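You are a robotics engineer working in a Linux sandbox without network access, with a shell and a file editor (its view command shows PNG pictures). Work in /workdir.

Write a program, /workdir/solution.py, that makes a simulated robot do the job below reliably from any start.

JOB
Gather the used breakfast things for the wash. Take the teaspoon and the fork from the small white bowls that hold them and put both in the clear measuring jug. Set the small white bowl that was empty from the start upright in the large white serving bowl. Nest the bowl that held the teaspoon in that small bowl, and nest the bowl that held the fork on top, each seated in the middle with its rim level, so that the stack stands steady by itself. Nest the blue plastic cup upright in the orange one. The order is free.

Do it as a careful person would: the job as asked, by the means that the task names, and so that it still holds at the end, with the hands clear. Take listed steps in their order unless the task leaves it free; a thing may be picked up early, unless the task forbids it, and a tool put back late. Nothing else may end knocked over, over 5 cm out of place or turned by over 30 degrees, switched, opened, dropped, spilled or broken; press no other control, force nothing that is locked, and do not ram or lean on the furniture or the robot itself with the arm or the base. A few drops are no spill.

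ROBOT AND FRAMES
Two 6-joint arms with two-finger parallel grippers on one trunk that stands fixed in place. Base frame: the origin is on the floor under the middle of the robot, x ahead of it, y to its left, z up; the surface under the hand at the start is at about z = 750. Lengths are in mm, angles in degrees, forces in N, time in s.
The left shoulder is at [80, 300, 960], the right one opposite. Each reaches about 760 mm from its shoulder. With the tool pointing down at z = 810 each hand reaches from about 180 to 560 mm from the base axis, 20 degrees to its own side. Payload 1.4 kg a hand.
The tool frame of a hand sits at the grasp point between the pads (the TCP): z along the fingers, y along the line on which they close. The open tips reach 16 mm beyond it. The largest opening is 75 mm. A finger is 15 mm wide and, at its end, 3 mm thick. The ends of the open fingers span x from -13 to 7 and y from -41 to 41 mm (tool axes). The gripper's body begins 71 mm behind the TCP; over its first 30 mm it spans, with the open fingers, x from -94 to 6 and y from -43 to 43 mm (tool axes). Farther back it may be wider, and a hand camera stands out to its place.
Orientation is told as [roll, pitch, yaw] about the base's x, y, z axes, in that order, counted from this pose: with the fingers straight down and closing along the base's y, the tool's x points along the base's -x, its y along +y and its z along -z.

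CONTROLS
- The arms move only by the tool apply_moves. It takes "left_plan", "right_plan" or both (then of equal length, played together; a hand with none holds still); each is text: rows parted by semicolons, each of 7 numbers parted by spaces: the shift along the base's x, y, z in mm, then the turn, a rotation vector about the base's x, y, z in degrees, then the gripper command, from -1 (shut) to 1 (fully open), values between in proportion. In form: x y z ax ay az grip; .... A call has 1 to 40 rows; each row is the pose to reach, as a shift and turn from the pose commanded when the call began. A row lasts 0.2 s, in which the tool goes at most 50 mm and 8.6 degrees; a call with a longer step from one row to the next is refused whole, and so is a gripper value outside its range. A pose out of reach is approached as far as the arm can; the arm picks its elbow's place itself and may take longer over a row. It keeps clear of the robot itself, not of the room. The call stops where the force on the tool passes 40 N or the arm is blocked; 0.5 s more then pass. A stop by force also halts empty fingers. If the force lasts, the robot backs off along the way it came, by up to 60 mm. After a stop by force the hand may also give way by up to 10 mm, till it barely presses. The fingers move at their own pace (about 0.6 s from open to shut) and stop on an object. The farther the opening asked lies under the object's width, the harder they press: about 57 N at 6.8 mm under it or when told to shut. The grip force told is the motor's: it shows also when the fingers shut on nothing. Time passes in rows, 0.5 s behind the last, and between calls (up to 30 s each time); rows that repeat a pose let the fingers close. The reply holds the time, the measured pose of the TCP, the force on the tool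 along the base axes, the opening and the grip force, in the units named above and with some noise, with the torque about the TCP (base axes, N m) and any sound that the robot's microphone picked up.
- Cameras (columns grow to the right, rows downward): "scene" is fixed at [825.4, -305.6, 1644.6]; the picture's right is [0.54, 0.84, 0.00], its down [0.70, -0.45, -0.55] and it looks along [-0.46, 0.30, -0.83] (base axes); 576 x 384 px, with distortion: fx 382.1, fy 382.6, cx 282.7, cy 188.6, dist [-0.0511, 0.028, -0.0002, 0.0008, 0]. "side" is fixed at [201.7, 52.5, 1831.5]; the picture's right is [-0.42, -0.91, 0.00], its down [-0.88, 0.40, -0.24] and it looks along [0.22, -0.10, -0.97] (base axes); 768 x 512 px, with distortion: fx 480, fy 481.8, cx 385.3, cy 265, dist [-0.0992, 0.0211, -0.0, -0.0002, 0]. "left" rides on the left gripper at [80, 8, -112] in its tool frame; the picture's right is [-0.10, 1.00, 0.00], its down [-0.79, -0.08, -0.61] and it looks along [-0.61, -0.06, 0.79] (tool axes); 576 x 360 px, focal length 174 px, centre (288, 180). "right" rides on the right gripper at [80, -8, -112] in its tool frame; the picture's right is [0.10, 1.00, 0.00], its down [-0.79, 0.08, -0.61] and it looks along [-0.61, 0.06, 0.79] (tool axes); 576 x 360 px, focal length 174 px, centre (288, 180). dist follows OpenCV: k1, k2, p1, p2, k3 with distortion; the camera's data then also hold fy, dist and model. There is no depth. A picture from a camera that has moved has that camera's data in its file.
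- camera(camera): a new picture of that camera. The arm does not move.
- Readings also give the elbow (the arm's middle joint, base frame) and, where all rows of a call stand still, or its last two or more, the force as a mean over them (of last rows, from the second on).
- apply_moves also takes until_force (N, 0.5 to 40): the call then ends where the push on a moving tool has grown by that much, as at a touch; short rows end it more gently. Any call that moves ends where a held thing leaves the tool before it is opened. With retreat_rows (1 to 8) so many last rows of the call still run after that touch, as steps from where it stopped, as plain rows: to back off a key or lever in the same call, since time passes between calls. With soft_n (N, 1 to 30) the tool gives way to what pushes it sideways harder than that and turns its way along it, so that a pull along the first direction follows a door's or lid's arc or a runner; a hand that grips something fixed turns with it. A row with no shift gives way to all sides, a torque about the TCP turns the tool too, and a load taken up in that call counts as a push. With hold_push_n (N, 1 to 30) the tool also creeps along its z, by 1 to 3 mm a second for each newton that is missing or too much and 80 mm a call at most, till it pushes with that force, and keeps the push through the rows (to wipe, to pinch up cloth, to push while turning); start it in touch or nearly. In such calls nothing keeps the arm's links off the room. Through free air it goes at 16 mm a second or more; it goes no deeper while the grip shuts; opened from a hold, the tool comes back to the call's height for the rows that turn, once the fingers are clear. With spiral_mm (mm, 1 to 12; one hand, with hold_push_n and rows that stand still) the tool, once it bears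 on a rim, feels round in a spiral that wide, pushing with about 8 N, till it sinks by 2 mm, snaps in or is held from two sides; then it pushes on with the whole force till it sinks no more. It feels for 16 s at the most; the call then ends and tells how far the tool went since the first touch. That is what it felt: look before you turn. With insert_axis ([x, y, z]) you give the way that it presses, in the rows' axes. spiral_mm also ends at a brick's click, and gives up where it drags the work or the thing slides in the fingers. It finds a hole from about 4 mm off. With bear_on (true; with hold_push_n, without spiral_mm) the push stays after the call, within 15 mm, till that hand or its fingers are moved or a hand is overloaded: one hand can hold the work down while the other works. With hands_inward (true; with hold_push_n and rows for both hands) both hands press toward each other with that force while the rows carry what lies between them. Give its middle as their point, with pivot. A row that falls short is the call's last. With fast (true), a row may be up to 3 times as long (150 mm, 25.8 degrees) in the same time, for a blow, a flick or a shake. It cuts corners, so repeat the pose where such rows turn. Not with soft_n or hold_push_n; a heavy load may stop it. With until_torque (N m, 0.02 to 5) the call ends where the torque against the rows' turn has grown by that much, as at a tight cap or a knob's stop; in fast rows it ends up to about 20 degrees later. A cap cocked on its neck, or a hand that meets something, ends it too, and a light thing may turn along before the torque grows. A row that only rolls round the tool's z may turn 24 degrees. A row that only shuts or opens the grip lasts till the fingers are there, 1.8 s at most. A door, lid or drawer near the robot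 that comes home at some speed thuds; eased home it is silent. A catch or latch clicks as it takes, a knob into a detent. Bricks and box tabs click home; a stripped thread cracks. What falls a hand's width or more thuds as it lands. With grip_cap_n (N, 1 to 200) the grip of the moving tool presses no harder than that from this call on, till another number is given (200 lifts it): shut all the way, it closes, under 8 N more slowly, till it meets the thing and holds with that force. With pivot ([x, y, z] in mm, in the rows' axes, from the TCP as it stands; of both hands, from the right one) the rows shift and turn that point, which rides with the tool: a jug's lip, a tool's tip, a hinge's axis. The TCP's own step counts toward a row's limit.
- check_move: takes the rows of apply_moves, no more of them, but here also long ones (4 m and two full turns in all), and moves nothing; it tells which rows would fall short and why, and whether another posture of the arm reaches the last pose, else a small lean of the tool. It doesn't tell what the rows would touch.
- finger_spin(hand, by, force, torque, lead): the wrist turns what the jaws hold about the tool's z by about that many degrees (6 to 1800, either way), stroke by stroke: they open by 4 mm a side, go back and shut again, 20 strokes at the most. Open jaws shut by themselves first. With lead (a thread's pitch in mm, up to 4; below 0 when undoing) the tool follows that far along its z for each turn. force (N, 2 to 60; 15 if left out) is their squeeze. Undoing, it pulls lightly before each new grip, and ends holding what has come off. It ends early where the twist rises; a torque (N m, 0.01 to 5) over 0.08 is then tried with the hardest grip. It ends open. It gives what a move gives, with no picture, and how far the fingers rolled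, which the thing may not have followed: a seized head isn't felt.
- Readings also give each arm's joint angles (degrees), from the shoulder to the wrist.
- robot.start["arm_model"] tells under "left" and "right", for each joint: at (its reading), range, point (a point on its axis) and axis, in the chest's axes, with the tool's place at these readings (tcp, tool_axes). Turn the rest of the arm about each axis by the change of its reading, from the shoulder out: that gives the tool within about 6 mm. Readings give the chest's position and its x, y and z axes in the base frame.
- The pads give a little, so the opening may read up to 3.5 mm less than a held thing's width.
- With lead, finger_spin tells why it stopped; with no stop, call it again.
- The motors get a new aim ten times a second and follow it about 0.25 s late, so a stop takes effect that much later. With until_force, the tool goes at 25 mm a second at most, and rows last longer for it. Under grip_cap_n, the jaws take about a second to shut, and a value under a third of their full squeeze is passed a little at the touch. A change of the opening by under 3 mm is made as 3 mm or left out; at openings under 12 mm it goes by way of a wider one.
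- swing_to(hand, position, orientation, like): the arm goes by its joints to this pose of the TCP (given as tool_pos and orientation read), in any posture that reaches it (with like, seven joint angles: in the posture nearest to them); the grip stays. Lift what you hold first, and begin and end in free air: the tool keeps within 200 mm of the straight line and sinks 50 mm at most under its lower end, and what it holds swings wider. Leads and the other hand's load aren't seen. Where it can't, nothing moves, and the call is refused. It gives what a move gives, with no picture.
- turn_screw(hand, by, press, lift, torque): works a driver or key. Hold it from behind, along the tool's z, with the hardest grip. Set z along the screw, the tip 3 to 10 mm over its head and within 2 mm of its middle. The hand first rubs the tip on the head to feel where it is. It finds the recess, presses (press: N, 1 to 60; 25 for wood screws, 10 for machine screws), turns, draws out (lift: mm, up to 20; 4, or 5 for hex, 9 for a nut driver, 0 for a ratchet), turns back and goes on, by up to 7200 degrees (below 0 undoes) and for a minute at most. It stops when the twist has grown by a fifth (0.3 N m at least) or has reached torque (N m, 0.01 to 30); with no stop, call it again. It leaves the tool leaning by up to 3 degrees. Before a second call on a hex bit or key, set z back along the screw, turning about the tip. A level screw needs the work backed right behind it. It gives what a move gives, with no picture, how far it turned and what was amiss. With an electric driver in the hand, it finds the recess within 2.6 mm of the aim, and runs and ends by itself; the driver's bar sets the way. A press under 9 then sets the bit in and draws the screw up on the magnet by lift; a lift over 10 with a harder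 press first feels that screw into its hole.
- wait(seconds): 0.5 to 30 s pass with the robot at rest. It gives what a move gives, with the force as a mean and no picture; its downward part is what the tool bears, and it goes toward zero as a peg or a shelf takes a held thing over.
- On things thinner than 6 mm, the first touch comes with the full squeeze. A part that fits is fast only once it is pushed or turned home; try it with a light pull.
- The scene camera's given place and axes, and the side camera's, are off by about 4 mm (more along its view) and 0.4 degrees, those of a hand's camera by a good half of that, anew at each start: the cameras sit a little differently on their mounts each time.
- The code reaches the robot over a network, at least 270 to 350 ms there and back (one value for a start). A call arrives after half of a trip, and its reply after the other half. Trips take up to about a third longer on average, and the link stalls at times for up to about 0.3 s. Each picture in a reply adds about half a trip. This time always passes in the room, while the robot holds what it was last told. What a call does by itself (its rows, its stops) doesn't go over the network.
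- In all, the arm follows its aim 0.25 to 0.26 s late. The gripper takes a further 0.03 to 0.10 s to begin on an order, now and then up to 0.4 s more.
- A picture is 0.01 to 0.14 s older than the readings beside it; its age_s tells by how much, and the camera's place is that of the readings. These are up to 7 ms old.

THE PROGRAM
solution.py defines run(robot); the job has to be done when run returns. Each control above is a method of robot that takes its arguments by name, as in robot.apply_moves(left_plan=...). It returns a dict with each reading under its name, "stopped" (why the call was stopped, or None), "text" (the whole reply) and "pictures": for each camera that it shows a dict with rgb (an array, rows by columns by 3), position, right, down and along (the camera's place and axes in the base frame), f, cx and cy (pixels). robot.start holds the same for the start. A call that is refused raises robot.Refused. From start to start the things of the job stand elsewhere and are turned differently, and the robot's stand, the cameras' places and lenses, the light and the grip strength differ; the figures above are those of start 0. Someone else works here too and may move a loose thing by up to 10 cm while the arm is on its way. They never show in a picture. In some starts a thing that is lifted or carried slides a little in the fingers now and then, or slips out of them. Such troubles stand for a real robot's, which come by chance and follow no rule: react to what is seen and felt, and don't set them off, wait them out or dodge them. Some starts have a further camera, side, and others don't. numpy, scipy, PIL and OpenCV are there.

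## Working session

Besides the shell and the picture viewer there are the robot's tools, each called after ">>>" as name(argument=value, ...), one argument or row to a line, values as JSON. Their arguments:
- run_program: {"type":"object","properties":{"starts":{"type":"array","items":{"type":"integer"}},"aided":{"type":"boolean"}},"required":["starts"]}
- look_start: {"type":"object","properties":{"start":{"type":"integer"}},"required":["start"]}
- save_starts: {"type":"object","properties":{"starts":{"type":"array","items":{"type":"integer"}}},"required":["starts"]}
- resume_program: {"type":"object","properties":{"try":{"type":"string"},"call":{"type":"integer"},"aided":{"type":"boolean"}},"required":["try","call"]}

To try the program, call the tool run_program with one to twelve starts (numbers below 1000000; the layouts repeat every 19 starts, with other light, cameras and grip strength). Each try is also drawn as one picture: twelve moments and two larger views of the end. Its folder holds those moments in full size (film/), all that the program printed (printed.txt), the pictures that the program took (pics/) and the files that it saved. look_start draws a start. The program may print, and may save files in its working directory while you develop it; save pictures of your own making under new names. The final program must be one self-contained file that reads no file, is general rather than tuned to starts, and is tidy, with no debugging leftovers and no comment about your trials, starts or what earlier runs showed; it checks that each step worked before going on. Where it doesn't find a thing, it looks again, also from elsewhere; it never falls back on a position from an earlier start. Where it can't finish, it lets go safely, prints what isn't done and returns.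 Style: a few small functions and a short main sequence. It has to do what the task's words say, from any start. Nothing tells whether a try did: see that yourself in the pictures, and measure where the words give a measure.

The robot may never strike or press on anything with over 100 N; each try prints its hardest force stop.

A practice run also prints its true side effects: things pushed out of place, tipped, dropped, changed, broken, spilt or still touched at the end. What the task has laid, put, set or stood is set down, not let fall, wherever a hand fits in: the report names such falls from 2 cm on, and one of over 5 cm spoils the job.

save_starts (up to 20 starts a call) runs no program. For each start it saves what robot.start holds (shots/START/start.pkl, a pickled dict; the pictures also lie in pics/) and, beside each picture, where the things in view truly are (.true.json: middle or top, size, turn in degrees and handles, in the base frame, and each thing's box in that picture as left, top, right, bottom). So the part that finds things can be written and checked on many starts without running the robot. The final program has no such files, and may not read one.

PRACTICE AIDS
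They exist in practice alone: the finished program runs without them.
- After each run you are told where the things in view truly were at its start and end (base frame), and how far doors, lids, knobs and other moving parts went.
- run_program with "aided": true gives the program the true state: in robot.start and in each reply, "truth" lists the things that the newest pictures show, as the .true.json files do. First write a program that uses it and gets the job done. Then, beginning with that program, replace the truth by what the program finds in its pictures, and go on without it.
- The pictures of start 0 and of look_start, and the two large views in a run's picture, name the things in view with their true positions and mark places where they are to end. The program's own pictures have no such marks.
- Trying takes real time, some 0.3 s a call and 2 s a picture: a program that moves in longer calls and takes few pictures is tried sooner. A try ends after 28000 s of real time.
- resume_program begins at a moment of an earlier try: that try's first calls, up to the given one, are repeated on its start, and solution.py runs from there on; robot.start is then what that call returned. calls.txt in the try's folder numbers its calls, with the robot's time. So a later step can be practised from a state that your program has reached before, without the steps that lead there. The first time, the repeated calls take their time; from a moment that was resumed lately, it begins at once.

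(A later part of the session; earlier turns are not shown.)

```bash
cd /workdir && sed -n 480,960p prog.py
```

```text
# Pictures

class View:
    """A picture. clear marks the pixels that the robot doesn't hide, fit counts each vessel's outline points."""

    def __init__(self, mount, picture):
        self.mount = mount
        self.given = np.array(picture["position"], float), as_axes([picture[key] for key in ("right", "down", "along")])
        self.place, self.axes = mount.correct(*self.given)
        self.focal = np.array([picture["f"], picture.get("fy", picture["f"])])
        self.middle, self.dist = np.array([picture["cx"], picture["cy"]]) - 0.5, picture.get("dist", np.zeros(5))
        self.rgb = cv2.GaussianBlur(np.asarray(picture["rgb"], np.float32), (0, 0), 0.7)
        self.clear = np.pad(np.ones(np.subtract(self.rgb.shape[:2], 4), np.float32), 2)
        self.tints, self.grains, self.fit, self.good = {}, {}, {}, True

    def project(self, points):
        x, y, z = np.moveaxis((points - self.place) @ self.axes, -1, 0)
        z = np.maximum(z, np.hypot(x, y) / 3 + 1)
        x, y = x / z, y / z
        k1, k2, p1, p2, k3 = self.dist
        r2 = np.minimum(x * x + y * y, 1.5)
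        gain = 1 + r2 * (k1 + r2 * (k2 + r2 * k3))
        bent = [x * gain + 2 * p1 * x * y + p2 * (r2 + 2 * x * x), y * gain + 2 * p2 * x * y + p1 * (r2 + 2 * y * y)]
        return np.stack(bent, -1) * self.focal + self.middle

    def colours(self, pixels, blur):
        """Logarithms of red, green and blue, so that differences don't depend on the light."""
        if blur not in self.tints:
            self.tints = {blur: cv2.GaussianBlur(np.log(self.rgb + 10), (0, 0), blur / 2.5)}
        return sample(self.tints[blur], pixels)

    def along(self, pixels, directions, blur):
        """Near 1 where a clear edge runs in that direction, near -1 where one crosses it."""
        if blur not in self.grains:
            down, right = np.gradient(np.log(self.rgb + 10), axis=(0, 1))
            grain = np.stack([right ** 2 - down ** 2, 2 * right * down], -1).sum(2)
            strength = (right ** 2 + down ** 2).sum(2, keepdims=True)
            self.grains = {blur: cv2.GaussianBlur(grain / (strength + 0.01), (0, 0), blur)}
        x, y = np.moveaxis(unit(directions), -1, 0)
        return (sample(self.grains[blur], pixels) * np.stack([y * y - x * x, -2 * x * y], -1)).sum(-1)

    def share(self, vessels):
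        """How much of these vessels' outlines lay on edges in the last fit."""
        on, seen = sum((self.fit.get(vessel, 0) for vessel in vessels), np.array([0.01, 0.02]))
        return on / seen

    def remoteness(self, vessel):
        """The order in which vessels hide each other: a held one first, an inner one before its container."""
        if vessel.arm:
            return 0
        return self.remoteness(vessel.inside) - 0.1 if vessel.inside else length(vessel.centre - self.place)

    def cover(self, points):
        """The pixels that a convex body covers."""
        image = np.zeros_like(self.clear)
        if ((points - self.place) @ self.axes[:, 2]).min() > 5:
            cv2.fillConvexPoly(image, cv2.convexHull(np.int32(self.project(points) + 0.5)), 1)
        return image


def traced(views, vessel):
    """How much of a vessel's outline lay on edges in these views."""
    on, seen = sum((view.fit.get(vessel, 0) for view in views), np.array([0.01, 0.01]))
    return on / seen


def sample(image, pixels):
    flat = np.float32(pixels).reshape(-1, pixels.shape[-2], 2)
    return cv2.remap(image, flat, None, cv2.INTER_LINEAR).reshape(pixels.shape[:-1] + image.shape[2:])


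def outward(pixels):
    """Outward normals of a closed curve."""
    normals = unit((np.roll(pixels, -1, 0) - np.roll(pixels, 1, 0)) @ [[0, -1], [1, 0]])
    return normals * np.sign((normals * (pixels - pixels.mean(0))).sum())


def outline(view, vessel, count):
    """Points where the view's rays graze the vessel, and the picture's outward normals there."""
    mesh = vessel.surface()
    hull = cv2.convexHull(np.float32(view.project(mesh)), returnPoints=False)[:, 0]
    corners = mesh[np.r_[hull, hull[0]]]
    run = np.r_[0, length(np.diff(corners, axis=0)).cumsum()]
    points = resample(corners, run, np.linspace(0, run[-1], count, endpoint=False))
    return points, outward(view.project(points))


def contrast(colour, inner, outer):
    """From 0 to 1: how well the colours on both sides of an outline suit a vessel of that colour."""
    red, green, blue = np.moveaxis(inner, -1, 0)
    paler, step = blue - outer[..., 2], length(inner - outer)
    if colour == "white":
        return ramp(np.maximum(paler, -0.7 * paler), 0.03, 0.5) * ramp(blue - red, -0.7, -0.4) * ramp(blue, 3.4, 3.9)
    if colour == "blue":
        return ramp(step, 0.1, 0.7) * ramp(blue - red, -0.2, 0.1)
    if colour == "orange":
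        return ramp(step, 0.1, 0.5) * ramp(red - green, 0.4, 0.6)
    return ramp(paler, 0.02, 0.2) * ramp(blue - red, -0.1, -0.25)


def likeness(view, vessel, mask, blur, twists):
    """How much of a vessel's outline and rim matches the picture, and how much is in sight, for each twist."""
    points, normals = outline(view, vessel, 40)
    points = np.vstack([points, vessel.rim(24)])
    pixels = view.project(points + twists[:, None, :3] + np.cross(twists[:, None, 3:], points - vessel.centre))
    border, rim = pixels[:, :40], pixels[:, 40:]
    colours = contrast(vessel.colour, *(view.colours(border + side * blur * normals, blur) for side in (-1, 1)))
    lines = [view.along(curve, np.roll(curve, 1, 1) - np.roll(curve, -1, 1), blur / 2.8) for curve in (border, rim)]
    seen = sample(mask, np.hstack([border, pixels]))
    return np.array([(np.hstack([colours, *lines]) * seen).mean(1), seen.mean(1)])


def utensil_likeness(view, utensil, mask, blur, centres, axes):
    """How much of a utensil's outline lies along edges that end with it, and how much is in sight, for each pose."""
    starts, ends = (view.project(placed(points, centres, axes)) for points in utensil.strokes)
    seen = sample(mask, (starts + ends) / 2) * ramp(length(ends - starts), 0, 4)
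    along = view.along((starts + ends) / 2, ends - starts, blur)
    along = np.where(utensil.worth > 0, along, np.maximum(along, 0))
    return np.array([(along * seen) @ utensil.worth, seen @ np.maximum(utensil.worth, 0)]) / len(utensil.worth)


def edges(view, vessel, mask, reach):
    """Points of the outline and the near rim, their pixels' gain per mm, and how far off the picture's edges lie."""
    (points, normals), rim = outline(view, vessel, 120), vessel.rim()
    near = ((view.project(points) - view.project(rim)[:, None]) * normals).sum(2).min(1) > 2 * reach + 1
    points, normals = np.vstack([points, rim[near]]), np.vstack([normals, outward(view.project(rim))[near]])
    pixels, steps = view.project(points), np.arange(-reach - 0.5, reach + 0.6, 0.5)
    gain = apply(np.stack([view.project(points + d) - pixels for d in 0.1 * np.eye(3)], 1) * 10, normals)
    probes = pixels[:, None] + steps[:, None] * normals[:, None]
    change = np.gradient(sample(view.rgb, probes), axis=1) * (sample(mask, probes) > 0.99)[..., None]
    pale = vessel.colour in ("white", "clear")
    strength = np.abs(change[..., 2]) if pale else length(change) / 1.5
    favour = np.where(pale & (change[..., 2] > 0), 0.55, 1) * (1 - 0.4 * (steps / reach) ** 2)
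    best = (np.minimum(strength, 6 + strength / 10) * favour)[:, 1:-1].argmax(1) + 1
    before, peak, after = (strength[np.arange(len(best)), best + k] for k in (-1, 0, 1))
    offsets = steps[best] + np.clip(0.25 * (before - after) / np.minimum(before - 2 * peak + after, -1e-3), -0.5, 0.5)
    offsets = np.where(peak > (0.8 if vessel.colour == "clear" else 1.5), offsets, 1000)
    seen = sample(mask, pixels[None])[0] > 0.99
    return points[seen], gain[seen], offsets[seen]


def search(score, trials, spread, blurs):
    """Keeps the best trials and breeds new ones ever closer round them. Returns the best one and its score."""
    for blur in blurs:
        scores = np.concatenate([score(trials[first:first + 1000], blur) for first in range(0, len(trials), 1000)])
        best = trials[np.argsort(-scores)[:len(trials) // 30]]
        scatter = RANDOM.normal(size=(29 * len(best), len(spread))) * spread * blur / blurs[0]
        trials = np.vstack([best, best.repeat(29, 0) + scatter])
    return best[0], scores.max()


def robust_step(rows, offsets, reach, information, pull):
    """A least-squares step that explains the offsets but for outliers; and the information that it rests on."""
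    step = np.zeros(rows.shape[1])
    for _ in range(6):
        weight = 1 / (1 + ((offsets - rows @ step) / (reach / 2.5)) ** 2) ** 2 / reach ** 2
        total = rows.T @ (weight[:, None] * rows) + information
        step = np.linalg.solve(total, rows.T @ (weight * offsets) + information @ pull)
    return step, total


# What is known of the scene

class World:
    """A Kalman filter over the errors of the fixed cameras, of the arms and of the vessels' poses."""

    def __init__(self, robot):
        pictures = robot.start["pictures"]
        self.robot = robot
        self.arms = [Arm(robot, name) for name in ("left", "right")]
        self.stands = [Stand(name, pictures[name]) for name in ("scene", "side") if name in pictures]
        self.serving = Vessel("serving bowl", "white", SERVING_BOWL)
        self.bowls = [Vessel("small bowl", "white", BOWL) for _ in range(3)]
        self.blue, self.orange = Vessel("blue cup", "blue", CUP, seat=44), Vessel("orange cup", "orange", CUP)
        self.jug, self.glass = Vessel("jug", "clear", JUG), Vessel("glass", "clear", GLASS)
        self.vessels = [self.serving, *self.bowls, self.blue, self.orange, self.jug]
        self.cutlery = [Utensil("teaspoon", TEASPOON), Utensil("fork", FORK)]
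        doubts = {stand: np.diag([5, 5, 7, 0.008, 0.008, 0.008]) ** 2 for stand in self.stands}
        doubts.update({arm: arm.doubt([1, 2.5, 2.5, 2.5, 1.5, 3], 5) for arm in self.arms})
        doubts.update({vessel: np.diag(ON_TABLE ** 2) for vessel in self.vessels})
        ends = np.cumsum([len(doubt) for doubt in doubts.values()])
        self.slot = {part: slice(end - len(doubts[part]), end) for part, end in zip(doubts, ends)}
        self.cov = block_diag(*doubts.values())

    def standing(self):
        return [vessel for vessel in self.vessels if not vessel.lost and not vessel.arm]

    def doubt(self, part):
        """That part's own block of the covariance."""
        return self.cov[self.slot[part], self.slot[part]]

    def loosen(self, part, doubt):
        self.cov[self.slot[part], self.slot[part]] += doubt

    def lay(self, thing, centre, axes, doubt, arm=None):
        thing.lay(centre, axes, arm)
        if thing in self.slot:
            self.cov[self.slot[thing]], self.cov[:, self.slot[thing]] = 0, 0
            self.loosen(thing, np.diag(doubt ** 2))

    def state(self):
        return np.concatenate([part.error for part in self.slot])

    def adopt(self, state, views):
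        for part, slot in self.slot.items():
            part.error = state[slot]
        for thing in self.vessels + self.cutlery:
            thing.follow()
        for view in views:
            view.place, view.axes = view.mount.correct(*view.given)

    def motion(self, view, vessel):
        """How each part of the state shifts and turns a vessel, as seen from the view."""
        rows = np.zeros((len(self.cov), 6))
        for part, sign in ((vessel, 1), (vessel.arm, 1), (view.mount, -1)):
            if part:
                rows[self.slot[part]] += sign * part.twists(vessel.centre)
        return rows

    def picture(self, mount):
        """A new picture, with the robot masked out."""
        view = View(mount, self.robot.camera(camera=mount.name)["pictures"][mount.name])
        for arm in self.arms:
            place, axes, pivots, _ = arm.forward(arm.q, arm.error)
            for part in hand_parts(arm.opening)[:4]:
                margin = np.sign(part - part.mean(0)) * (2 if arm is mount else 8)
                view.clear *= 1 - view.cover(placed(part + margin, place, axes))
            for link in zip(pivots[1:], pivots[2:]) if arm is not mount else []:
                view.clear *= 1 - view.cover(np.vstack([end + box(*[(-35, 35)] * 3) for end in link]))
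        return view

    def masks(self, view):
        """For each vessel, the pixels where no other one hides it."""
        free, masks = view.clear, {}
        for vessel in sorted((vessel for vessel in self.vessels if not vessel.lost), key=view.remoteness):
            masks[vessel] = free
            for container in vessel.containers():
                wall = view.cover(container.surface()) - view.cover(container.surface()[:144])
                masks[vessel] = masks[vessel] * (1 - wall)
            free = free if vessel.colour == "clear" else free - masks[vessel] * view.cover(vessel.surface())
        return masks

    def unexplained(self, view, thing):
        """The pixels whose edges are not those of another known thing."""
        mask = view.clear.copy()
        for vessel in self.standing():
            if thing not in [vessel, *vessel.containers()]:
                rings = np.int32(view.project(vessel.surface()) + 0.5).reshape(-1, 72, 2)
                curves = [cv2.convexHull(rings.reshape(-1, 2)), *rings[[0, -1] if vessel.colour == "clear" else [0]]]
                cv2.polylines(mask, curves, True, 0, int(2 + 6 * view.focal[0] / length(vessel.centre - view.place)))
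        for other in self.cutlery:
            if other is not thing and not other.lost:
                mask *= 1 - view.cover(placed(other.margin, other.centre, other.axes))
        return mask

    def refine(self, views, state, prior):
        """Fits a state to the pictures' edges. Returns how many lie on the outlines, the state and its covariance."""
        information = np.linalg.inv(self.cov)
        self.adopt(state, views)
        masks = [self.masks(view) for view in views]
        for reach in (5, 3.5, 2.5, 1.5, 1.5):
            rows, offsets = [np.zeros((0, len(state)))], [np.zeros(0)]
            for view, mask in zip(views, masks):
                for vessel in mask:
                    points, gain, offset = edges(view, vessel, mask[vessel], reach)
                    rows.append(np.hstack([gain, np.cross(points - vessel.centre, gain)]) @ self.motion(view, vessel).T)
                    offsets.append(offset)
                    view.fit[vessel] = np.array([(np.abs(offset) < 0.8).sum(), len(offset)]) / 120
            step, total = robust_step(np.vstack(rows), np.concatenate(offsets), reach, information, prior - state)
            state = state + step
            self.adopt(state, views)
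        return sum(fit[0] for view in views for fit in view.fit.values()), state, np.linalg.inv(total)

    def seek(self, views, part, vessels):
        """The state with one part's error changed, within its doubt, so that these vessels match the pictures best."""
        state, slot, spread = self.state(), self.slot[part], np.linalg.cholesky(self.doubt(part)).T
        sights = [(view, vessel, mask, spread @ self.motion(view, vessel)[slot])
                  for view in views for vessel, mask in self.masks(view).items() if vessel in vessels]

        def score(trials, blur):
            matched = sum(likeness(*sight, blur, trials @ twists)[0] for *sight, twists in sights)
            return matched - 0.002 * length(trials) ** 2

        trials = 1.4 * RANDOM.normal(size=(900, len(spread)))
        state[slot] += search(score, trials, np.full(len(spread), 0.5), (9, 6, 4, 2.5))[0] @ spread
        return state

    def age(self):
        """Lets the doubts grow, the more the farther an arm has moved."""
        for arm in self.arms:
            far, arm.seen_at = min(1, np.abs(arm.q - arm.seen_at).max() / 0.7), arm.q
            self.loosen(arm, arm.doubt(np.full(6, 0.2 + 0.4 * far), 0.7 + 2 * far))
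        for vessel in self.vessels:
            doubt = ANYHOW / 3 if vessel.arm else ANYHOW / 6 if vessel.inside else ON_TABLE / 7
            self.loosen(vessel, np.diag(doubt ** 2))

    def look(self, *mounts):
        """Takes pictures, and corrects the state by those that match it."""
        views = [self.picture(mount) for mount in mounts]
        self.age()
        prior, landmarks = self.state(), [vessel for vessel in self.standing() if vessel.colour != "clear"]
        best = self.refine(views, prior, prior)
        for vessel in self.vessels:
            if vessel.arm and traced(views, vessel) < 0.65:
                self.loosen(vessel, vessel.slides().T @ vessel.slides())
        searches = [([view], view.mount, landmarks) for view in views if view.share(landmarks) < 0.8]
        searches += [(views, v, [v]) for v in self.vessels if not v.lost and self.doubt(v)[3, 3] > 3e-4]
        for arguments in searches:
            best = max(best, self.refine(views, self.seek(*arguments), prior), key=lambda result: result[0])
            self.adopt(best[1], views)
        self.refine(views, best[1], prior)
        for view in views:
            view.good = view.share(landmarks) > 0.45
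        self.cov = self.refine([view for view in views if view.good], best[1], prior)[2]
        self.adopt(self.state(), views)
        return views

    def look_all_round(self):
        return self.look(*self.stands, *self.arms)

    def in_reach(self, points):
        return np.min([length(points - arm.pivots[0]) for arm in self.arms], 0) < 770

    def shifts_with_room(self, vessel, centre):
        """The shifts from there to places on the table that are within reach and not taken by another vessel."""
        centres = centre + SHIFTS[:, :3]
        free = self.in_reach(centres)
        for other in self.standing():
            if other is not vessel and not other.inside:
                free &= length(centres[:, :2] - other.centre[:2]) > vessel.radii[-1] + other.radii[0]
        return SHIFTS[free]

    def shows(self, views, vessel, least=0.2):
        """Whether the pictures show a vessel on the table where it is thought to be, and nowhere near more clearly."""
        shifts = np.vstack([np.zeros(6), self.shifts_with_room(vessel, vessel.centre)])
        matched, seen = sum(likeness(view, vessel, self.masks(view)[vessel], 2.5, shifts) for view in views)
        shares = matched / (np.maximum(seen, seen[0]) + 0.01)
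        trace("shows", vessel.name, shares[0], seen[0], shares.max() / shares[0])
        return seen[0] < 0.25 or shares[0] > max(least, shares.max() / (1.25 + 0.6 / len(views)))

    def ground(self, points):
        """The height of what lies under these points: the table or a vessel's inside."""
        near = [v for v in self.standing() if length(points[..., :2] - v.centre[:2]).min() < v.radii[1]]
        return np.max([0 * points[..., 2] + TABLE] + [vessel.ground(points) for vessel in near], 0)

    def gaps(self, points, ignore=None):
        """How near each set of points comes to each known thing."""
        others = [t for t in [*self.cutlery, self.glass] if not t.lost and not t.arm and t is not ignore]
        gaps = [thing.distance(points).min(-1) for thing in self.standing() + others]
        return np.array(gaps or [np.full(points.shape[:-2], np.inf)])


# Searching pictures

def find_vessel(world, vessel, views, fallen=False):
    """The pose in which a vessel matches best: upright anywhere on the table, or at rest round where it fell."""
    stand_in, found = Vessel(vessel.name, vessel.colour, vessel.profile), []
    masks = [world.unexplained(view, vessel) for view in views]
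    for spot, axes in product([vessel.centre], TILTS) if fallen else product(TILES, [np.eye(3)]):
        stand_in.lay(np.r_[spot[:2], TABLE + vessel.height], axes)
        if fallen:
            points = stand_in.surface(24) + SHIFTS[:, None, :3]
            shifts = SHIFTS + np.outer((world.ground(points) - points[..., 2]).max(1), np.r_[UP, 0, 0, 0])
        else:
            shifts = world.shifts_with_room(vessel, stand_in.centre)
        if len(shifts):
            blur = 3 if fallen else 2.5
            matched, seen = sum(likeness(view, stand_in, mask, blur, shifts) for view, mask in zip(views, masks))
            shares = matched / (seen + 0.2 * len(views))
            found.append(Match(shares.max(), stand_in.centre + shifts[shares.argmax(), :3], axes))
    return max(found, key=lambda match: match.share)


def lying(world, utensil, trials):
    """Poses at rest on the table or on the vessels. A trial is x, y, heading, and a small extra height and pitch."""
    along = utensil.spine[:, 0]
    spine = resample(utensil.spine, along, np.linspace(along[0], along[-1], 60)) - utensil.middle
    middles, pitch = trials[:, :3] * [1, 1, 0], np.zeros(len(trials))
    for _ in range(4):
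        points = placed(spine, middles, about(UP, trials[:, 2]) @ about(Y, pitch))
        handle, head = (world.ground(points) - points[..., 2]).reshape(-1, 2, 30).max(2).T
        pitch = pitch + np.degrees((handle - head) / np.ptp(along))
    axes = about(UP, trials[:, 2]) @ about(Y, pitch + trials[:, 4])
    return middles + np.outer((handle + head) / 2 + 1 + trials[:, 3], UP) - axes @ utensil.middle, axes


def leaning(world, utensil, trials):
    """Poses in the jug, head down, against the wall. A trial is the tip's x and y, heading, extra height and roll."""
    tips = trials[:, :2] - world.jug.centre[:2]
    tips = np.c_[tips / np.maximum(1, length(tips) / 42)[:, None], 9 - world.jug.height + 2 * trials[:, 3]]
    heading = about(UP, trials[:, 2])
    along, across = (tips[:, None] @ heading)[:, 0, :2].T
    room = along + np.sqrt(53 ** 2 - across ** 2)
    lean = np.maximum(np.arctan2(room + 3, -tips[:, 2]), np.arcsin(room / np.ptp(utensil.spine[:, 0])))
    axes = heading @ about(Y, 90 - np.degrees(lean)) @ about(X, 36 * trials[:, 4])
    return world.jug.centre + tips - axes @ (utensil.spine[-1] * [1, 1, 0.3]), axes


def dangling(world, utensil, trials):
    """Poses between the pads. A trial is the slide along and across the handle, the swing, a turn aside and a roll."""
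    place, axes = utensil.arm.pose()
    swing, slide = about(axes[:, 1], trials[:, 2]), apply(utensil.axes, trials[:, [0, 3, 1]] * [0.5, 0, 0.3])
    askew = about(UP, 0.6 * trials[:, 3]) @ about(X, 4 * trials[:, 4])
    return place + apply(swing, utensil.centre - place + slide), swing @ utensil.axes @ askew


def find_utensil(world, utensil, views, poses, near, spread, count=1800, odds=lambda centres, axes: 0):
    """The pose in which a utensil matches best, of those whose trials begin with about these three numbers."""
    masks = [world.unexplained(view, utensil) for view in views]

    def score(trials, blur):
        pose = poses(world, utensil, trials)
        matched, seen = sum(utensil_likeness(view, utensil, mask, blur, *pose) for view, mask in zip(views, masks))
        strayed = length(trials[:, :3] - near) * (not utensil.lost)
        unlikely = 0.0007 * length(trials[:, 3:]) ** 2 + 0.002 * strayed
        return matched / (seen + 0.15 * len(views)) + odds(*pose) - unlikely

    scatter = RANDOM.uniform(-1, 1, (count, 5)) * np.r_[spread, 0, 0] * RANDOM.choice([0.2, 1, 1], (count, 1))
    best, share = search(score, np.r_[near, 0, 0] + scatter, [4, 4, 3, 2, 2], (3, 2.5, 2, 1.5, 1, 0.7, 0.7))
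    return Match(share, *(part[0] for part in poses(world, utensil, best[None])))


def find_rolled(world, utensil, rolls, *how):
    """Like find_utensil, with each of these rolls; the best one is kept, and the first one is favoured."""
    matches = {}
    for roll in rolls:
        utensil.roll(roll)
        matches[roll] = find_utensil(world, utensil, *how)
        trace("roll", utensil.name, roll, *matches[roll][:2])
    best = max(rolls, key=lambda roll: matches[roll].share + 0.02 * (roll == rolls[0]))
    utensil.roll(best)
    return matches[best]


def rule_out(world, view):
    """The pixels that show no fallen utensil: outside the vessels, all but new grey streaks on the brown table."""
    red, _, blue = np.moveaxis(np.log(view.rgb + 10), -1, 0)
    vessels = np.max([view.cover(vessel.surface()) for vessel in world.standing()], 0)
    streaks = cv2.morphologyEx(np.maximum(ramp(red - blue, 0.4, 0.7), vessels), cv2.MORPH_BLACKHAT, np.ones((25, 25)))
    if view.mount in world.stands:
        streaks *= length(cv2.GaussianBlur(np.log((view.rgb + 50) / (view.mount.first_rgb + 50)), (0, 0), 1)) > 0.08
    return cv2.erode((1 - streaks) * (1 - vessels) * view.clear, np.ones((3, 3)))


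def landing_odds(world, utensil, views):
    """A function that rates poses of a fallen utensil: better in a small bowl, worse high up or where ruled out."""
    ruled_out = {view: rule_out(world, view) for view in views}

    def odds(centres, axes):
        spine = placed(utensil.spine[::2], centres, axes)
        against = sum(ramp(sample(ruled_out[view], view.project(spine)).mean(1), 0.3, 1) for view in views)
        in_bowl = np.any([bowl.covers(spine.mean(1)) for bowl in world.bowls], 0)
        return 0.04 * in_bowl - 0.2 * (against + (spine[..., 2].mean(1) > TABLE + 100))

    return odds


# Moving

def travel(world, arm, place, axes):
    """Goes to a pose by the way that keeps the hand and its load clear of the things."""
    start, start_axes = arm.pose()
    points = hand_skin(arm.opening)
    if arm.load:
        points = np.vstack([points, (arm.load.surface(12) - start) @ start_axes])
    share = np.linspace(0, 1, 25)[1:, None]
    from_ends = np.minimum(share, 1 - share)
    seeds = arm.q + share * (arm.solve(place, axes, arm.error, arm.zero)[0] - arm.q)
    detours = box([0, -50, -100, -160], [0], [0, 40, 80, 130])
    paths = start + share * (place - start) + np.minimum(1, 4 * from_ends) * detours[:, None]
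    postures, miss = arm.solve(paths, arm.forward(seeds, arm.error)[1], arm.error, seeds)
    swept = placed(points, *arm.forward(postures[:, 1:-2], arm.error)[:2])
    gap = np.minimum(world.gaps(swept).min(0), swept[..., 2].min(-1) - TABLE - 70)
    wanted = 15 + 30 * np.minimum(1, 5 * from_ends[1:-2, 0])
    cost = np.maximum(wanted - gap, 0).max(1) + miss.max(1) + length(detours) / 25
    trace("travel", detours[cost.argmin()], gap[cost.argmin()].min(), miss[cost.argmin()].max())
    arm.aim = arm.q + arm.lag + arm.sag()
    arm.follow(postures[cost.argmin()])
```

```bash
cd /workdir && sed -n 960,1420p prog.py
```

```text
def park(world, but=None):
    """Takes the hands up and aside, from where their cameras overlook the table."""
    for arm in world.arms:
        side = np.sign(arm.pivots[0, 1])
        place = np.array([280, 350 * side, 1060])
        if arm is not but and length(arm.pose()[0] - place) > 40:
            travel(world, arm, place, about(UP, -25 * side) @ about(Y, -28) @ TOOL_DOWN)
    return True


def look_closely(world, point, swing=0, aloft=False):
    """A picture from the nearer free hand: of a place on the table from above, of one aloft from the side."""
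    arm = min((arm for arm in world.arms if not arm.load), key=lambda arm: length(point - arm.pivots[0]))
    height, least_tilt, nearest = (point[2], 55, 320) if aloft else (TABLE + 60, 5, 220)
    tilt, distance = grid(np.arange(least_tilt, 61, 5), np.arange(nearest, 421, 20))
    axes = about(UP, bearing(point - arm.pivots[0]) + swing) @ about(Y, -tilt) @ TOOL_DOWN
    places = np.r_[point[:2], height] + apply(axes, np.outer(distance, [0.21, 0, -0.98]) - HAND_CAMERA)
    too_low = np.maximum(ABOVE_ALL - placed(hand_skin(arm.opening), places, axes)[..., 2].min(1), 0)
    best = (distance / 8 + tilt / 3 + too_low + 2 * np.maximum(8 - arm.slack(places, axes), 0)).argmin()
    trace("closely", tilt[best], distance[best])
    park(world, but=arm)
    travel(world, arm, places[best], axes[best])
    return world.look(arm)[0]


def look_twice(world, point):
    return [look_closely(world, point, swing) for swing in (-20, 20)]


# Finding

def locate_vessel(world, vessel, views):
    """Finds a vessel on the table. A place counts if it still matches best after a further look at it."""
    for spot in LOOKOUTS:
        share, centre, axes = find_vessel(world, vessel, views)
        trace("found", vessel.name, share, centre, vessel.centre)
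        if share < LEAST_SHARE[vessel.colour]:
            vessel.lost = True
        elif not vessel.lost and length(centre - vessel.centre) < 15:
            return
        else:
            for inner in world.vessels + world.cutlery:
                if vessel in inner.containers():
                    world.lay(inner, inner.centre + centre - vessel.centre, inner.axes, ANYHOW)
            world.lay(vessel, centre, axes, ON_TABLE)
        views = [*views, look_closely(world, spot if vessel.lost else centre)]
    vessel.lost = True


def locate_fallen(world, vessel, views):
    """Looks whether a vessel that has fallen lies in or against another one."""
    share, centre, axes = find_vessel(world, vessel, views + look_twice(world, vessel.centre), fallen=True)
    below = [other for other in world.standing() if other.covers(centre - vessel.height * axes[:, 2])]
    trace("fallen", share, centre, axes[:, 2], [v.name for v in below])
    if share > LEAST_SHARE[vessel.colour] - 0.1 and (below or axes[2, 2] < 0.95):
        vessel.inside = max(below, key=lambda other: len(other.containers()), default=None)
        for _ in range(3):
            world.lay(vessel, centre, axes, 2 * ANYHOW)
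            share, centre, axes = traced(world.look_all_round(), vessel), vessel.centre, vessel.axes
            trace("fallen", share, centre, axes[:, 2])
            if share > 0.6:
                return
        vessel.lose()


def locate_in_jug(world, utensil):
    """Looks whether a utensil leans in the jug. A fainter match will do if it was let go inside it."""
    jug, least = world.jug, 0.15 if utensil.inside is world.jug else 0.21
    utensil.roll(0)
    for swings in ((-20, 20), (-45, 45)):
        views = [look_closely(world, jug.centre, swing) for swing in swings]
        share, centre, axes = find_utensil(world, utensil, views, leaning, [*jug.centre[:2], 0], [42, 42, 180], 6000)
        trace("in jug", utensil.name, share, centre)
        if share > least:
            utensil.lay(centre, axes)
            utensil.inside = jug
            return


def locate_utensil(world, utensil, views):
    """Looks for a utensil in the jug if it was last over it, then on the table and in the bowls, ever farther off."""
    last, overview = utensil.midpoint(), [view for view in views if view.mount in world.stands]
    if length((last - world.jug.centre)[:2]) < 80:
        locate_in_jug(world, utensil)
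    for spot in [last, *sorted(TILES, key=lambda tile: length((tile - last)[:2]))[:4]]:
        if not utensil.lost:
            return
        close = []
        for spread, count in (([140, 140, 180], 18000), ([30, 30, 180], 4000)):
            close += look_twice(world, spot)
            how = close, lying, [*spot[:2], 0], spread, count, landing_odds(world, utensil, overview + close)
            share, centre, axes = find_rolled(world, utensil, (0, 180), *how)
            spot = centre + axes @ utensil.middle
        if share > 0.3 and world.in_reach(centre):
            utensil.lay(centre, axes)
            utensil.inside = next((bowl for bowl in world.bowls if bowl.covers(spot)), None)


def track_utensil(world, utensil, views):
    """Follows a utensil that lies near where it is thought to be. It is lost if the last view doesn't show it there."""
    near, view = [*utensil.midpoint()[:2], bearing(utensil.axes[:, 0])], views[-1]
    _, centre, axes = find_utensil(world, utensil, views, lying, near, [30, 30, 25])
    matched, seen = utensil_likeness(view, utensil, world.unexplained(view, utensil), 0.7, centre[None], axes[None])
    trace("track", utensil.name, _, matched[0] / (seen[0] + 0.15), centre, centre - utensil.centre, np.degrees(np.arcsin(axes[2, 0])))
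    utensil.lost = matched[0] / (seen[0] + 0.15) < 0.22
    if not utensil.lost:
        utensil.lay(centre, axes)


def hangs_as_taken(world, utensil, views):
    """Whether a held utensil is seen where it should be. The holding hand's picture counts threefold."""
    views = views + 2 * [view for view in views if view.mount is utensil.arm]
    share, _, axes = find_utensil(world, utensil, views, dangling, [0, 0, 0], [15, 15, 50])
    swing = np.degrees(length(axes[:, 0] - utensil.axes[:, 0]))
    trace("swing", utensil.name, share, swing)
    return share > 0.2 and swing < 14


def inspect(world, utensil):
    """Shows a held utensil to the other hand from the side, and notes how it lies between the pads."""
    arm = utensil.arm
    park(world)
    views = [look_closely(world, utensil.midpoint(), swing, aloft=True) for swing in (-18, 0, 18)] + world.look(arm)
    rolls = (90, -90) if arm.opening < 4.5 else (0, 180)
    share, centre, axes = find_rolled(world, utensil, rolls, views, dangling, [0, 0, 0], [90, 15, 60], 4000)
    trace("inspected", utensil.name, share, arm.opening, centre - utensil.centre, np.degrees(turn_between(utensil.axes, axes)))
    if share > 0.15:
        utensil.lay(centre, axes, arm)


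def locate_landmarks(world):
    """Finds the white bowls, by which the cameras are aligned: first in fixed pictures, with the arms in two places."""
    views = [world.picture(stand) for stand in world.stands]
    park(world)
    views += [world.picture(stand) for stand in world.stands]
    for view in views:
        view.mount.first_rgb = view.rgb
    for bowl in [world.serving, *world.bowls]:
        match = find_vessel(world, bowl, views)
        world.lay(bowl, match.centre, match.axes, ON_TABLE)
    views = world.look_all_round()
    for bowl in [*world.bowls, world.serving]:
        locate_vessel(world, bowl, views)


def review(world):
    """Looks over the whole table and finds every vessel that is not where it was."""
    if not world.standing():
        locate_landmarks(world)
    park(world)
    views = world.look_all_round()
    for vessel in world.vessels:
        if not vessel.arm and not vessel.inside and (vessel.lost or not world.shows(views, vessel)):
            vessel.lost = True
            if vessel.upset:
                locate_fallen(world, vessel, views)
            if vessel.lost:
                locate_vessel(world, vessel, views)
    return views


def sort_bowls(world):
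    """Looks into the small bowls, and orders them: the empty one, the teaspoon's, the fork's."""
    found = {}
    for bowl in sorted(world.bowls, key=lambda bowl: -bowl.centre[1]):
        views, near = look_twice(world, bowl.centre), [*bowl.centre[:2], 0]
        bowl.lost = bowl.lost or not all(world.shows([view], bowl) for view in views)
        if bowl.lost:
            raise Trouble("a small bowl is not where it was")
        for utensil in world.cutlery:
            found[utensil, bowl] = find_utensil(world, utensil, views, lying, near, [15, 15, 180], 3000)
            trace("cutlery", utensil.name, *found[utensil, bowl][:2])
    world.bowls = max(permutations(world.bowls),
                      key=lambda bowls: sum(found[pair].share for pair in zip(world.cutlery, bowls[1:])))
    for utensil, bowl in zip(world.cutlery, world.bowls[1:]):
        share, centre, axes = found[utensil, bowl]
        utensil.lay(centre, axes)
        utensil.inside, utensil.lost = bowl, share < LEAST_SHARE["steel"]
    for bowl, name, seat in zip(world.bowls, ("empty bowl", "teaspoon's bowl", "fork's bowl"), (-24, 25, 25)):
        bowl.name, bowl.seat = name, seat


def survey(world):
    """Finds the things of the job, and a glass that may stand in the way."""
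    share, centre, axes = find_vessel(world, world.glass, review(world))
    trace("glass", share, centre)
    world.glass.lay(centre, axes)
    world.glass.lost = share < LEAST_SHARE["clear"]
    sort_bowls(world)
    return True


# Choosing grips

def tool_pose(hold, centre, axes):
    return centre + apply(axes, hold[0]), axes @ hold[1]


def way_out(axes):
    """The way between the pads that leads up."""
    return unit(UP - axes[..., 2, 1, None] * axes[..., 1])


def rate(world, arm, thing, places, axes, ways, opening):
    """How easily and how freely the hand gets to these poses along these ways."""
    slack = np.minimum(arm.slack(places, axes), arm.slack(places + ways, axes))
    score, near = np.minimum(slack, 16) + 2 * np.minimum(slack - 3, 0) - 300, slack > -12
    points = placed(hand_skin(opening), places[near], axes[near])
    points = np.concatenate([points + rise * unit(ways[near])[:, None] for rise in (0, 35)], 1)
    gaps = world.gaps(points, thing)
    crowding = (np.maximum(16 - gaps, 0) + 1.5 * np.maximum(4.5 - gaps, 0) ** 3).sum(0)
    clutter = TABLE + 80 * ramp(length(points[..., :2] - places[near][:, None, :2]), 50, 130)
    in_clutter = np.interp((points[..., 2] - clutter).min(1), [-80, -6, 30], [110, 12, 0])
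    in_table = np.maximum(TABLE - 12 - points[..., 2].min(1), 0)
    score[near] += 300 - crowding - in_clutter - 20 * in_table
    return score


def rate_seats(world, arm, thing, target, hold):
    """How well a thing, held like that, goes to each of its seats in the target."""
    offsets, seat_axes, ways, awkward = thing.seats(target, arm)
    places, axes = tool_pose(hold, target.centre + offsets, seat_axes)
    for other in world.cutlery:
        if other.inside is target and other is not thing and isinstance(thing, Utensil):
            centres = target.centre + offsets + np.multiply.outer([0, 0.2, 0.4, 0.6], ways)
            gaps = other.distance(placed(thing.spine, centres, seat_axes)).min((0, 2))
            awkward = awkward + 2 * np.maximum(12 - gaps, 0)
    return rate(world, arm, thing, places, axes, ways, thing.open_to_leave) - awkward


def lack_of_room(world, bowl, sides):
    """How unsafe it is to hold a bowl on these sides: should it slip, it swings that way and needs free table there."""
    ways = apply(bowl.axes @ sides, X)
    gaps = world.gaps((bowl.centre + 150 * ways)[:, None]).min(0)
    return np.interp(ways[:, 0], [-1, -0.5, 0.1], [60, 4, 0]) + np.interp(gaps, [15, 70], [15, 0])


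def choose_grip(world, thing, target):
    """The arm, the hold and the side that do best both for taking a thing and for leaving it in the target."""
    (sides, side_awkward), options = thing.sides(), []
    if thing in world.bowls and not thing.inside:
        side_awkward += lack_of_room(world, thing, sides)
    for *hold, awkward in zip(*thing.grips()):
        places, axes = tool_pose(hold, thing.centre, thing.axes @ sides)
        for arm in world.arms:
            scores = rate(world, arm, thing, places, axes, 80 * way_out(axes), thing.open_to_take) - side_awkward
            options.append((scores.max() - awkward, arm, hold, sides[scores.argmax()]))
    best_score, best = -260, None
    for score, arm, hold, side in sorted(options, key=lambda option: -option[0]):
        if score > best_score - 20:
            score += rate_seats(world, arm, thing, target, hold).max()
            if score > best_score:
                best_score, best = score, (arm, hold, side)
    if not best:
        raise Trouble(f"the {thing.name} is out of reach")
    trace("grip", best[0].name, best_score, best[1][0], np.degrees(np.arcsin(best[1][1][0, 2])))
    return best


# Taking and putting

def approach(world, arm, thing, hold, side):
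    """Brings the open fingers round a thing by stages, following it with the hand's camera."""
    planned, axes = tool_pose(hold, thing.centre, thing.axes @ side)
    vessel = thing if isinstance(thing, Vessel) else thing.inside
    arm.grip, way, views = thing.open_to_take, way_out(axes), []
    travel(world, arm, planned + 80 * way, axes)
    for gap in (45, 18, 0, 0, 0):
        views += world.look(arm)
        if isinstance(thing, Utensil) and views[-1].good:
            track_utensil(world, thing, [view for view in views if view.good] + views[-1:])
        place, axes = tool_pose(hold, thing.centre, thing.axes @ side)
        if thing.lost or length(place - planned) > 25 or vessel and not world.shows(views[-1:], vessel):
            raise Trouble(f"the {thing.name} is not where it was")
        if isinstance(thing, Utensil):
            tips = place + 16 * axes[:, 2]
            place[2] += max(0, world.ground(tips) - 3 - tips[2])
        if length(arm.pose()[0] - place) < 3.5:
            break
        arm.line(place + gap * way, axes)
        trace("to", gap, arm.pose()[0] - place - gap * way)
        if length(arm.pose()[0] - place - gap * way) > 14:
            raise Trouble(f"the hand does not get to the {thing.name}")
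    trace("at", arm.pose()[0] - place)


def lift(world, arm, thing, hold):
    """Shuts the fingers and lifts the thing. A vessel that slides in them is set down again."""
    arm.jaws(0)
    place, axes = arm.pose()
    world.lay(thing, place - axes @ hold[1].T @ hold[0], axes @ hold[1].T, ANYHOW, arm)
    thing.inside, thing.taken_from, thing.home = None, thing.inside, (thing.centre, thing.axes)
    arm.shift(45 * UP)
    if isinstance(thing, Vessel):
        share = traced(world.look(arm, *world.stands), thing)
        slid, swung = (thing.hold()[0] - hold[0])[2], np.degrees(length(thing.axes[:, 2] - thing.home[1][:, 2]))
        trace("lifted", share, thing.hold()[0] - hold[0], swung)
        if share < 0.4 or slid > 8 or swung > 13:
            put_back(world, thing)
            raise Trouble(f"the {thing.name} slid in the fingers")
    arm.shift(40 * UP)


def take(world, thing, target):
    arm, hold, side = choose_grip(world, thing, target)
    park(world, but=arm)
    approach(world, arm, thing, hold, side)
    lift(world, arm, thing, hold)


def lower(world, thing, goal, top):
    """Takes a held thing down by stages, looking and correcting at each, and stops if it pushes the jug along.

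    Tells whether it got low enough to let go.
    """
    arm, jug, stood = thing.arm, world.jug, world.jug.centre
    for gap in thing.stages(top):
        for _ in range(3):
            arm.line(*goal(gap), pace=0.35)
            views = world.look(arm, *world.stands)
            share, miss = traced(views, thing), arm.pose()[0] - goal(gap)[0]
            trace("off", gap, miss, np.degrees(thing.axes[:2, 2]), share)
            if gap < 5 and gap + miss[2] < thing.highest_release - 3:
                break
            if thing.inside is jug and (length(jug.centre - stood) > 6 or not world.shows(views, jug, 0.1)):
                return False
            if gap > 5 and length(miss[:2]) < thing.leeway + gap / 25 and miss[2] < 14 and share > 0.4:
                break
        if miss[2] > 14 or share < 0.4:
            break
    return gap + miss[2] < thing.highest_release


def choose_seat(world, thing, target):
    """The best of a held thing's seats. If none can be reached, the thing is put back to be taken anew."""
    offsets, axes, ways, _ = thing.seats(target, thing.arm)
    scores = rate_seats(world, thing.arm, thing, target, thing.hold()) - 2 * length(turn_between(thing.axes, axes))
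    trace("seat", scores.argmax(), scores.max())
    if scores.max() < -280:
        put_back(world, thing)
        raise Trouble(f"the {target.name} is out of reach")
    return [options[scores.argmax()] for options in (offsets, axes, ways)]


def put(world, thing, target):
    """Carries a held thing over the target, makes sure that this still stands there, and sets the thing in."""
    arm, (offset, axes, way) = thing.arm, choose_seat(world, thing, target)

    def goal(gap):
        return tool_pose(thing.hold(), target.centre + offset + gap * way / way[2], axes)

    park(world, but=arm)
    travel(world, arm, *goal(way[2]))
    views = world.look_all_round()
    if not world.shows(views, [target, *target.containers()][-1]):
        raise Trouble(f"the {target.name} is not where it was")
    if isinstance(thing, Utensil) and not thing.upset and not hangs_as_taken(world, thing, views):
        thing.upset = True
        raise Trouble(f"the {thing.name} has moved in the fingers")
    thing.inside = target
    if not lower(world, thing, goal, way[2]):
        thing.upset = True
        raise Trouble(f"the {thing.name} does not go down into the {target.name}")
    let_go(world, thing)
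    if isinstance(thing, Vessel):
        world.look(arm, *world.stands)
        trace("end", thing.centre - target.centre, np.degrees(thing.axes[:2, 2]))


def put_back(world, thing):
    """Sets a thing that is still held down where it was taken."""
    if thing.arm:
        place, axes = tool_pose(thing.hold(), *thing.home)
        if length(thing.arm.pose()[0] - place) > 60:
            travel(world, thing.arm, place + 80 * UP, axes)
        for gap in (15, 0):
            thing.arm.line(place + gap * UP, axes, pace=0.35)
        thing.inside = thing.taken_from
        let_go(world, thing)
    return True


def let_go(world, thing):
    """Opens the fingers and draws them out. A utensil tips over then, so it has to be found anew."""
    arm = thing.arm
    arm.unload()
    world.lay(thing, thing.centre, thing.axes, ANYHOW)
    thing.lost = thing.upset = isinstance(thing, Utensil)
    arm.jaws(thing.open_to_leave)
    arm.shift(35 * way_out(arm.pose()[1]))
    arm.shift(55 * UP)


def back_off(world):
    """Lifts the hands, and what they hold, clear of all things."""
    for arm in world.arms:
        place, axes = arm.pose()
        if arm.load:
            arm.load.inside, lowest, way = None, arm.load.surface()[:, 2].min(), UP
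        else:
            arm.grip, lowest, way = max(arm.grip, 20), place[2] - 20, way_out(axes)
        if lowest < TABLE + 160:
            with suppress(Trouble, world.robot.Refused):
                arm.shift(35 * way)
                arm.shift((TABLE + 140 - lowest) * UP)


# The job

def bring(world, thing, target):
    """Tells whether a thing is seen to be well in place in the target, and takes it there if it is not."""
    views = review(world)
    if thing.lost and isinstance(thing, Utensil):
        locate_utensil(world, thing, views)
    for part in (thing, target):
        if part.lost:
            raise Trouble(f"the {part.name} is not to be seen")
    trace("state", thing.name, thing.centre - target.centre, np.degrees(thing.axes[:2, 2]))
    if thing.seated(target):
        return True
    if not thing.arm:
        take(world, thing, target)
    if isinstance(thing, Utensil) and thing.upset:
        inspect(world, thing)
    put(world, thing, target)
    return False


def persist(world, step, *things):
    """Repeats a step till it reports success. After a trouble the hands back off first."""
    for _ in range(6):
        try:
            if step(world, *things):
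                return True
        except (Trouble, world.robot.Refused) as trouble:
            trace("TROUBLE", trouble)
            back_off(world)
    return False


def run(robot):
    world = World(robot)
    if not persist(world, survey):
        print("Nothing is done: the small bowls were not found.")
        return
    (teaspoon, fork), (empty, second, third) = world.cutlery, world.bowls
    todo = {fork: world.jug, teaspoon: world.jug, empty: world.serving, second: empty, third: second,
            world.blue: world.orange}
    for thing, target in 2 * list(todo.items()):
        if thing in todo and target not in todo and thing not in (fork.inside, teaspoon.inside):
            trace("STEP", thing.name)
            if persist(world, bring, thing, target):
                del todo[thing]
            persist(world, put_back, thing)
    persist(world, park)
    for thing, target in todo.items():
        print(f"Not done: the {thing.name} into the {target.name}.")
```

```bash
cd /workdir && cat wrap.py && cat sab.py && cat build.py && cat lg.sh && ls runs | tail -15
```

```text
# dev wrapper: logging around prog.py
import pickle, traceback, sys, time, copy
import numpy as np, cv2
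import prog as P
np.set_printoptions(precision=1,suppress=True,linewidth=250,legacy='1.25')
OUT=open('dbg.txt','w',buffering=1); ITEMS=[]; MOVES=[]; G=dict(calls=0,truth=[],last={},all={})
def fmt(a): return (f'{a:.2f}' if abs(a)<2 else f'{a:.1f}') if isinstance(a,float) else '['+' '.join(fmt(x) for x in a)+']' if isinstance(a,(list,tuple)) else str(a)
def say(*a): print(G['calls'],*[fmt(x) for x in a],file=OUT)
P.trace=say
NAMES=('teaspoon','fork','cereal bowl','serving bowl','plastic cup','measuring jug')
class Spy:
    def __init__(s,robot,side): 
        s.r=robot; s.start=dict(robot.start); s.Refused=robot.Refused
        s.start['pictures']={k:v for k,v in robot.start['pictures'].items() if side or k!='side'}
        s.start.pop('truth',None)
    def __getattr__(s,n):
        def f(**k):
            import sab
            if G['calls']>getattr(sab,'CAP',900): raise RuntimeError('cap')
            r=getattr(s.r,n)(**k); G['calls']+=1
            if n=='apply_moves': MOVES.append((G['calls'],k,{a:b for a,b in r.items() if a not in('pictures','truth')}))
            if r.get('stopped'): say('STOP',r['stopped'][:150])
            for line in r['text'].split('\n'):
                if 'sound' in line or 'heard' in line or 'short' in line: say('TEXT',line[:200])
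            if n=='camera':
                G['pic']=dict(r['pictures'][k['camera']]); G['pic']['rgb']=cv2.imencode('.png',np.asarray(G['pic']['rgb']),[cv2.IMWRITE_PNG_COMPRESSION,1])[1]; G['truth']=[t for t in r.get('truth') or [] if 'centre' in t and t['name'] in NAMES]
                ch=[t for t in G['truth'] if (t['name'],tuple(t['centre']),t['tilt']) not in G['last']]
                for t in ch: G['last'][(t['name'],tuple(t['centre']),t['tilt'])]=1
                if ch: say('      T',*[f"{t['name'][:5]}{[int(x) for x in t['centre']]} y{t['yaw']:.0f} t{t['tilt']} z{int(t['foot_top_z'][0])}".replace(', ',',') for t in ch])
            return r
        return f
def things(w):
    if 'list' not in G: G['list']=w.vessels+w.cutlery
    return G['list']
def snap(w):
    T=things(w); ix=lambda t: None if t is None else T.index(t)
    return dict(state=w.state(),cov=w.cov.astype(np.float32),arms=[(a.q,a.opening,a.seen_at) for a in w.arms],
        things=[(t.laid,t.arm and w.arms.index(t.arm),ix(t.inside),getattr(t,'seat',None),t.lost) for t in T])
def run(robot,main=None,side=None):
    import os
    if side is None: side=True
    spy=Spy(robot,side); pic=P.World.picture; look=P.World.look
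    def pic2(w,mount):
        v=pic(w,mount); things(w); G['world']=w
        v.item=dict(cam=mount.name,pic=G['pic'],truth=G['truth'],call=G['calls']); return v
    def look2(w,*mounts):
        before=snap(w); p0=[a.pose()[0] for a in w.arms]; views=look(w,*mounts)
        ITEMS.append(dict(call=G['calls'],before=before,after=snap(w),views=[v.item for v in views]))
        out=[]
        for v in views:
            a=v.mount; out+=[a.name[:2]+('' if v.good else ' BAD')]
            if a in w.arms and len(views)<4 and a is mounts[0]: out+=[a.pose()[0],'d',a.pose()[0]-p0[w.arms.index(a)],'o',a.opening]
            out+=[f"{v.share(w.standing()):.2f}"]+[f"h{v.share([t]):.2f}" for t in w.vessels if t.arm]
        say('   look',*out)
        return views
    P.World.picture=pic2; P.World.look=look2
    sabotage(int(os.getcwd().split('start')[-1]))
    t0=time.process_time()
    try: (main or P.run)(spy)
    except Exception: say(traceback.format_exc()[-1500:]); print('EXCEPTION',traceback.format_exc()[-200:])
    import resource; say('cpu',time.process_time()-t0,'MB',resource.getrusage(0).ru_maxrss//1000)
    summary(spy)
    pickle.dump(dict(start=robot.start,items=ITEMS,moves=MOVES,side=side),open('log.pkl','wb'))

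def summary(spy):
    out=open('dbg.txt').read()
    print('calls',G['calls'],'BAD',out.count('BAD'),'stops',out.count('STOP'),'|',' '.join(l.replace('TROUBLE the','')[:48] for l in out.split('\n') if 'TROUBLE' in l)[:260])

def sabotage(start):
    """sab.py: SAB={start:[(name,dx,dy,dz,yaw[,tilt[,'t']])]}: let the thing fall after it was taken ('t': offsets from its seat)"""
    import sab
    todo=list(sab.SAB.get(start,[])); take=P.take; bring=P.bring
    def take2(w,thing,target):
        take(w,thing,target); ev=next((e for e in todo if e[0]==thing.name),None)
        if getattr(sab,'INSPECT',0) and isinstance(thing,P.Utensil) and not thing.upset:
            keep=thing.hold(); P.inspect(w,thing); thing.roll(0); p,ax=thing.arm.pose(); thing.lay(p-ax@keep[1].T@keep[0],ax@keep[1].T,thing.arm)
            if ev: P.park(w,but=thing.arm); p,ax=P.tool_pose(keep,*thing.home); P.travel(w,thing.arm,p+85*P.UP,ax)
        if ev and len(ev)>6:
            todo.remove(ev); a=thing.arm; off,sa,ways,_=thing.seats(target,a)
            b=(P.rate_seats(w,a,thing,target,thing.hold())-2*P.length(P.turn_between(thing.axes,sa))).argmax()
            p,ax=P.tool_pose(thing.hold(),target.centre+off[b],P.about(P.Y,float(ev[5]))@sa[b])
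            P.travel(w,a,p+ways[b]+[ev[1],ev[2],0],ax); w.look(*w.stands,*w.arms); thing.inside=target
            a.line(p+ev[1:4],ax); say('SABOTAGE',*ev); a.jaws(15); a.line(a.pose()[0]+40*P.UP); a.jaws(0)
        elif ev:
            todo.remove(ev); a=thing.arm; p,ax=P.tool_pose(thing.hold(),*thing.home); ax=P.about(P.UP,float(ev[4]))@ax
            if len(ev)>5: ax=ax@P.about(P.X,float(ev[5]))
            a.line(a.pose()[0]+max(0,ev[3]-50)*P.UP+(60*P.UP if abs(ev[1])+abs(ev[2])>100 else 0)); h=max(a.pose()[0][2]-p[2],ev[3]); a.line(p+[ev[1],ev[2],h],ax); a.line(p+ev[1:4],ax); say('SABOTAGE',*ev); a.jaws(22); a.line(a.pose()[0]+30*P.UP); a.jaws(0)
    def bring2(w,thing,target):
        if thing.name in sab.SKIP or (start in getattr(sab,'ONLY',{}) and thing.name not in sab.ONLY[start]):
            if isinstance(thing,P.Utensil): thing.inside=None
            return True
        return bring(w,thing,target)
    P.take=take2; P.bring=bring2
SKIP=[]
SAB={}
CAP=145
# build.py : prog.py without trace lines -> solution.py ; build.py dev : the logging wrapper
import re,sys,ast
if len(sys.argv)>1:
    open('solution.py','w').write("import sys\nsys.path.insert(0,'/workdir')\nimport wrap\ndef run(robot): wrap.run(robot)\n"); sys.exit()
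s=open('prog.py').read().replace('def trace(*a):\n    pass\n\n\n','')
s=''.join(l for l in s.splitlines(True) if not re.match(r'\s*trace\(',l))
s=s.replace('except (Trouble, world.robot.Refused) as trouble:','except (Trouble, world.robot.Refused):')
assert 'trace(' not in s; t=ast.parse(s); open('solution.py','w').write(s)
names=[n.id for n in ast.walk(t) if isinstance(n,ast.Name) and isinstance(n.ctx,ast.Load)]+[n.attr for n in ast.walk(t) if isinstance(n,ast.Attribute) and isinstance(n.ctx,ast.Load)]
for n in ast.walk(t):
    if isinstance(n,(ast.FunctionDef,ast.ClassDef)) and n.name not in names and n.name not in('run','__init__'): print('unused',n.name)
    if isinstance(n,ast.FunctionDef):
        loads={m.id for m in ast.walk(n) if isinstance(m,ast.Name) and isinstance(m.ctx,ast.Load)}
        for m in ast.walk(n):
            if isinstance(m,ast.Name) and isinstance(m.ctx,ast.Store) and m.id not in loads and m.id!='_': print('unused',n.name,m.id)
        if n.end_lineno-n.lineno>26: print('long',n.name,n.end_lineno-n.lineno)
    if isinstance(n,ast.Attribute) and isinstance(n.ctx,ast.Store) and n.attr not in names: print('unused attr',n.attr)
for n in t.body:
    if isinstance(n,ast.Assign):
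        for m in ast.walk(n.targets[0]):
            if isinstance(m,ast.Name) and m.id not in names: print('unused const',m.id)
print(len(s.splitlines()),'lines, longest',max(map(len,s.splitlines())))
# lg.sh RUN from to [width]
f=runs/$1/dbg.txt; [ -f $f ] || f=/tmp/mock_start$1/dbg.txt
awk -v a=$2 -v b=$3 '($1+0>=a && $1+0<=b) || $1!~/^[0-9]/' $f | grep -v "${5:-settle\| shows \|travel}" | sed 's/  */ /g; s/\[ /[/g; s/ \]/]/g' | cut -c1-${4:-150}
046_start152
046_start153
046_start154
047_start155
047_start156
047_start157
047_start158
047_start159
047_start160
047_start161
047_start162
047_start163
047_start164
048_start164
049_start164
```

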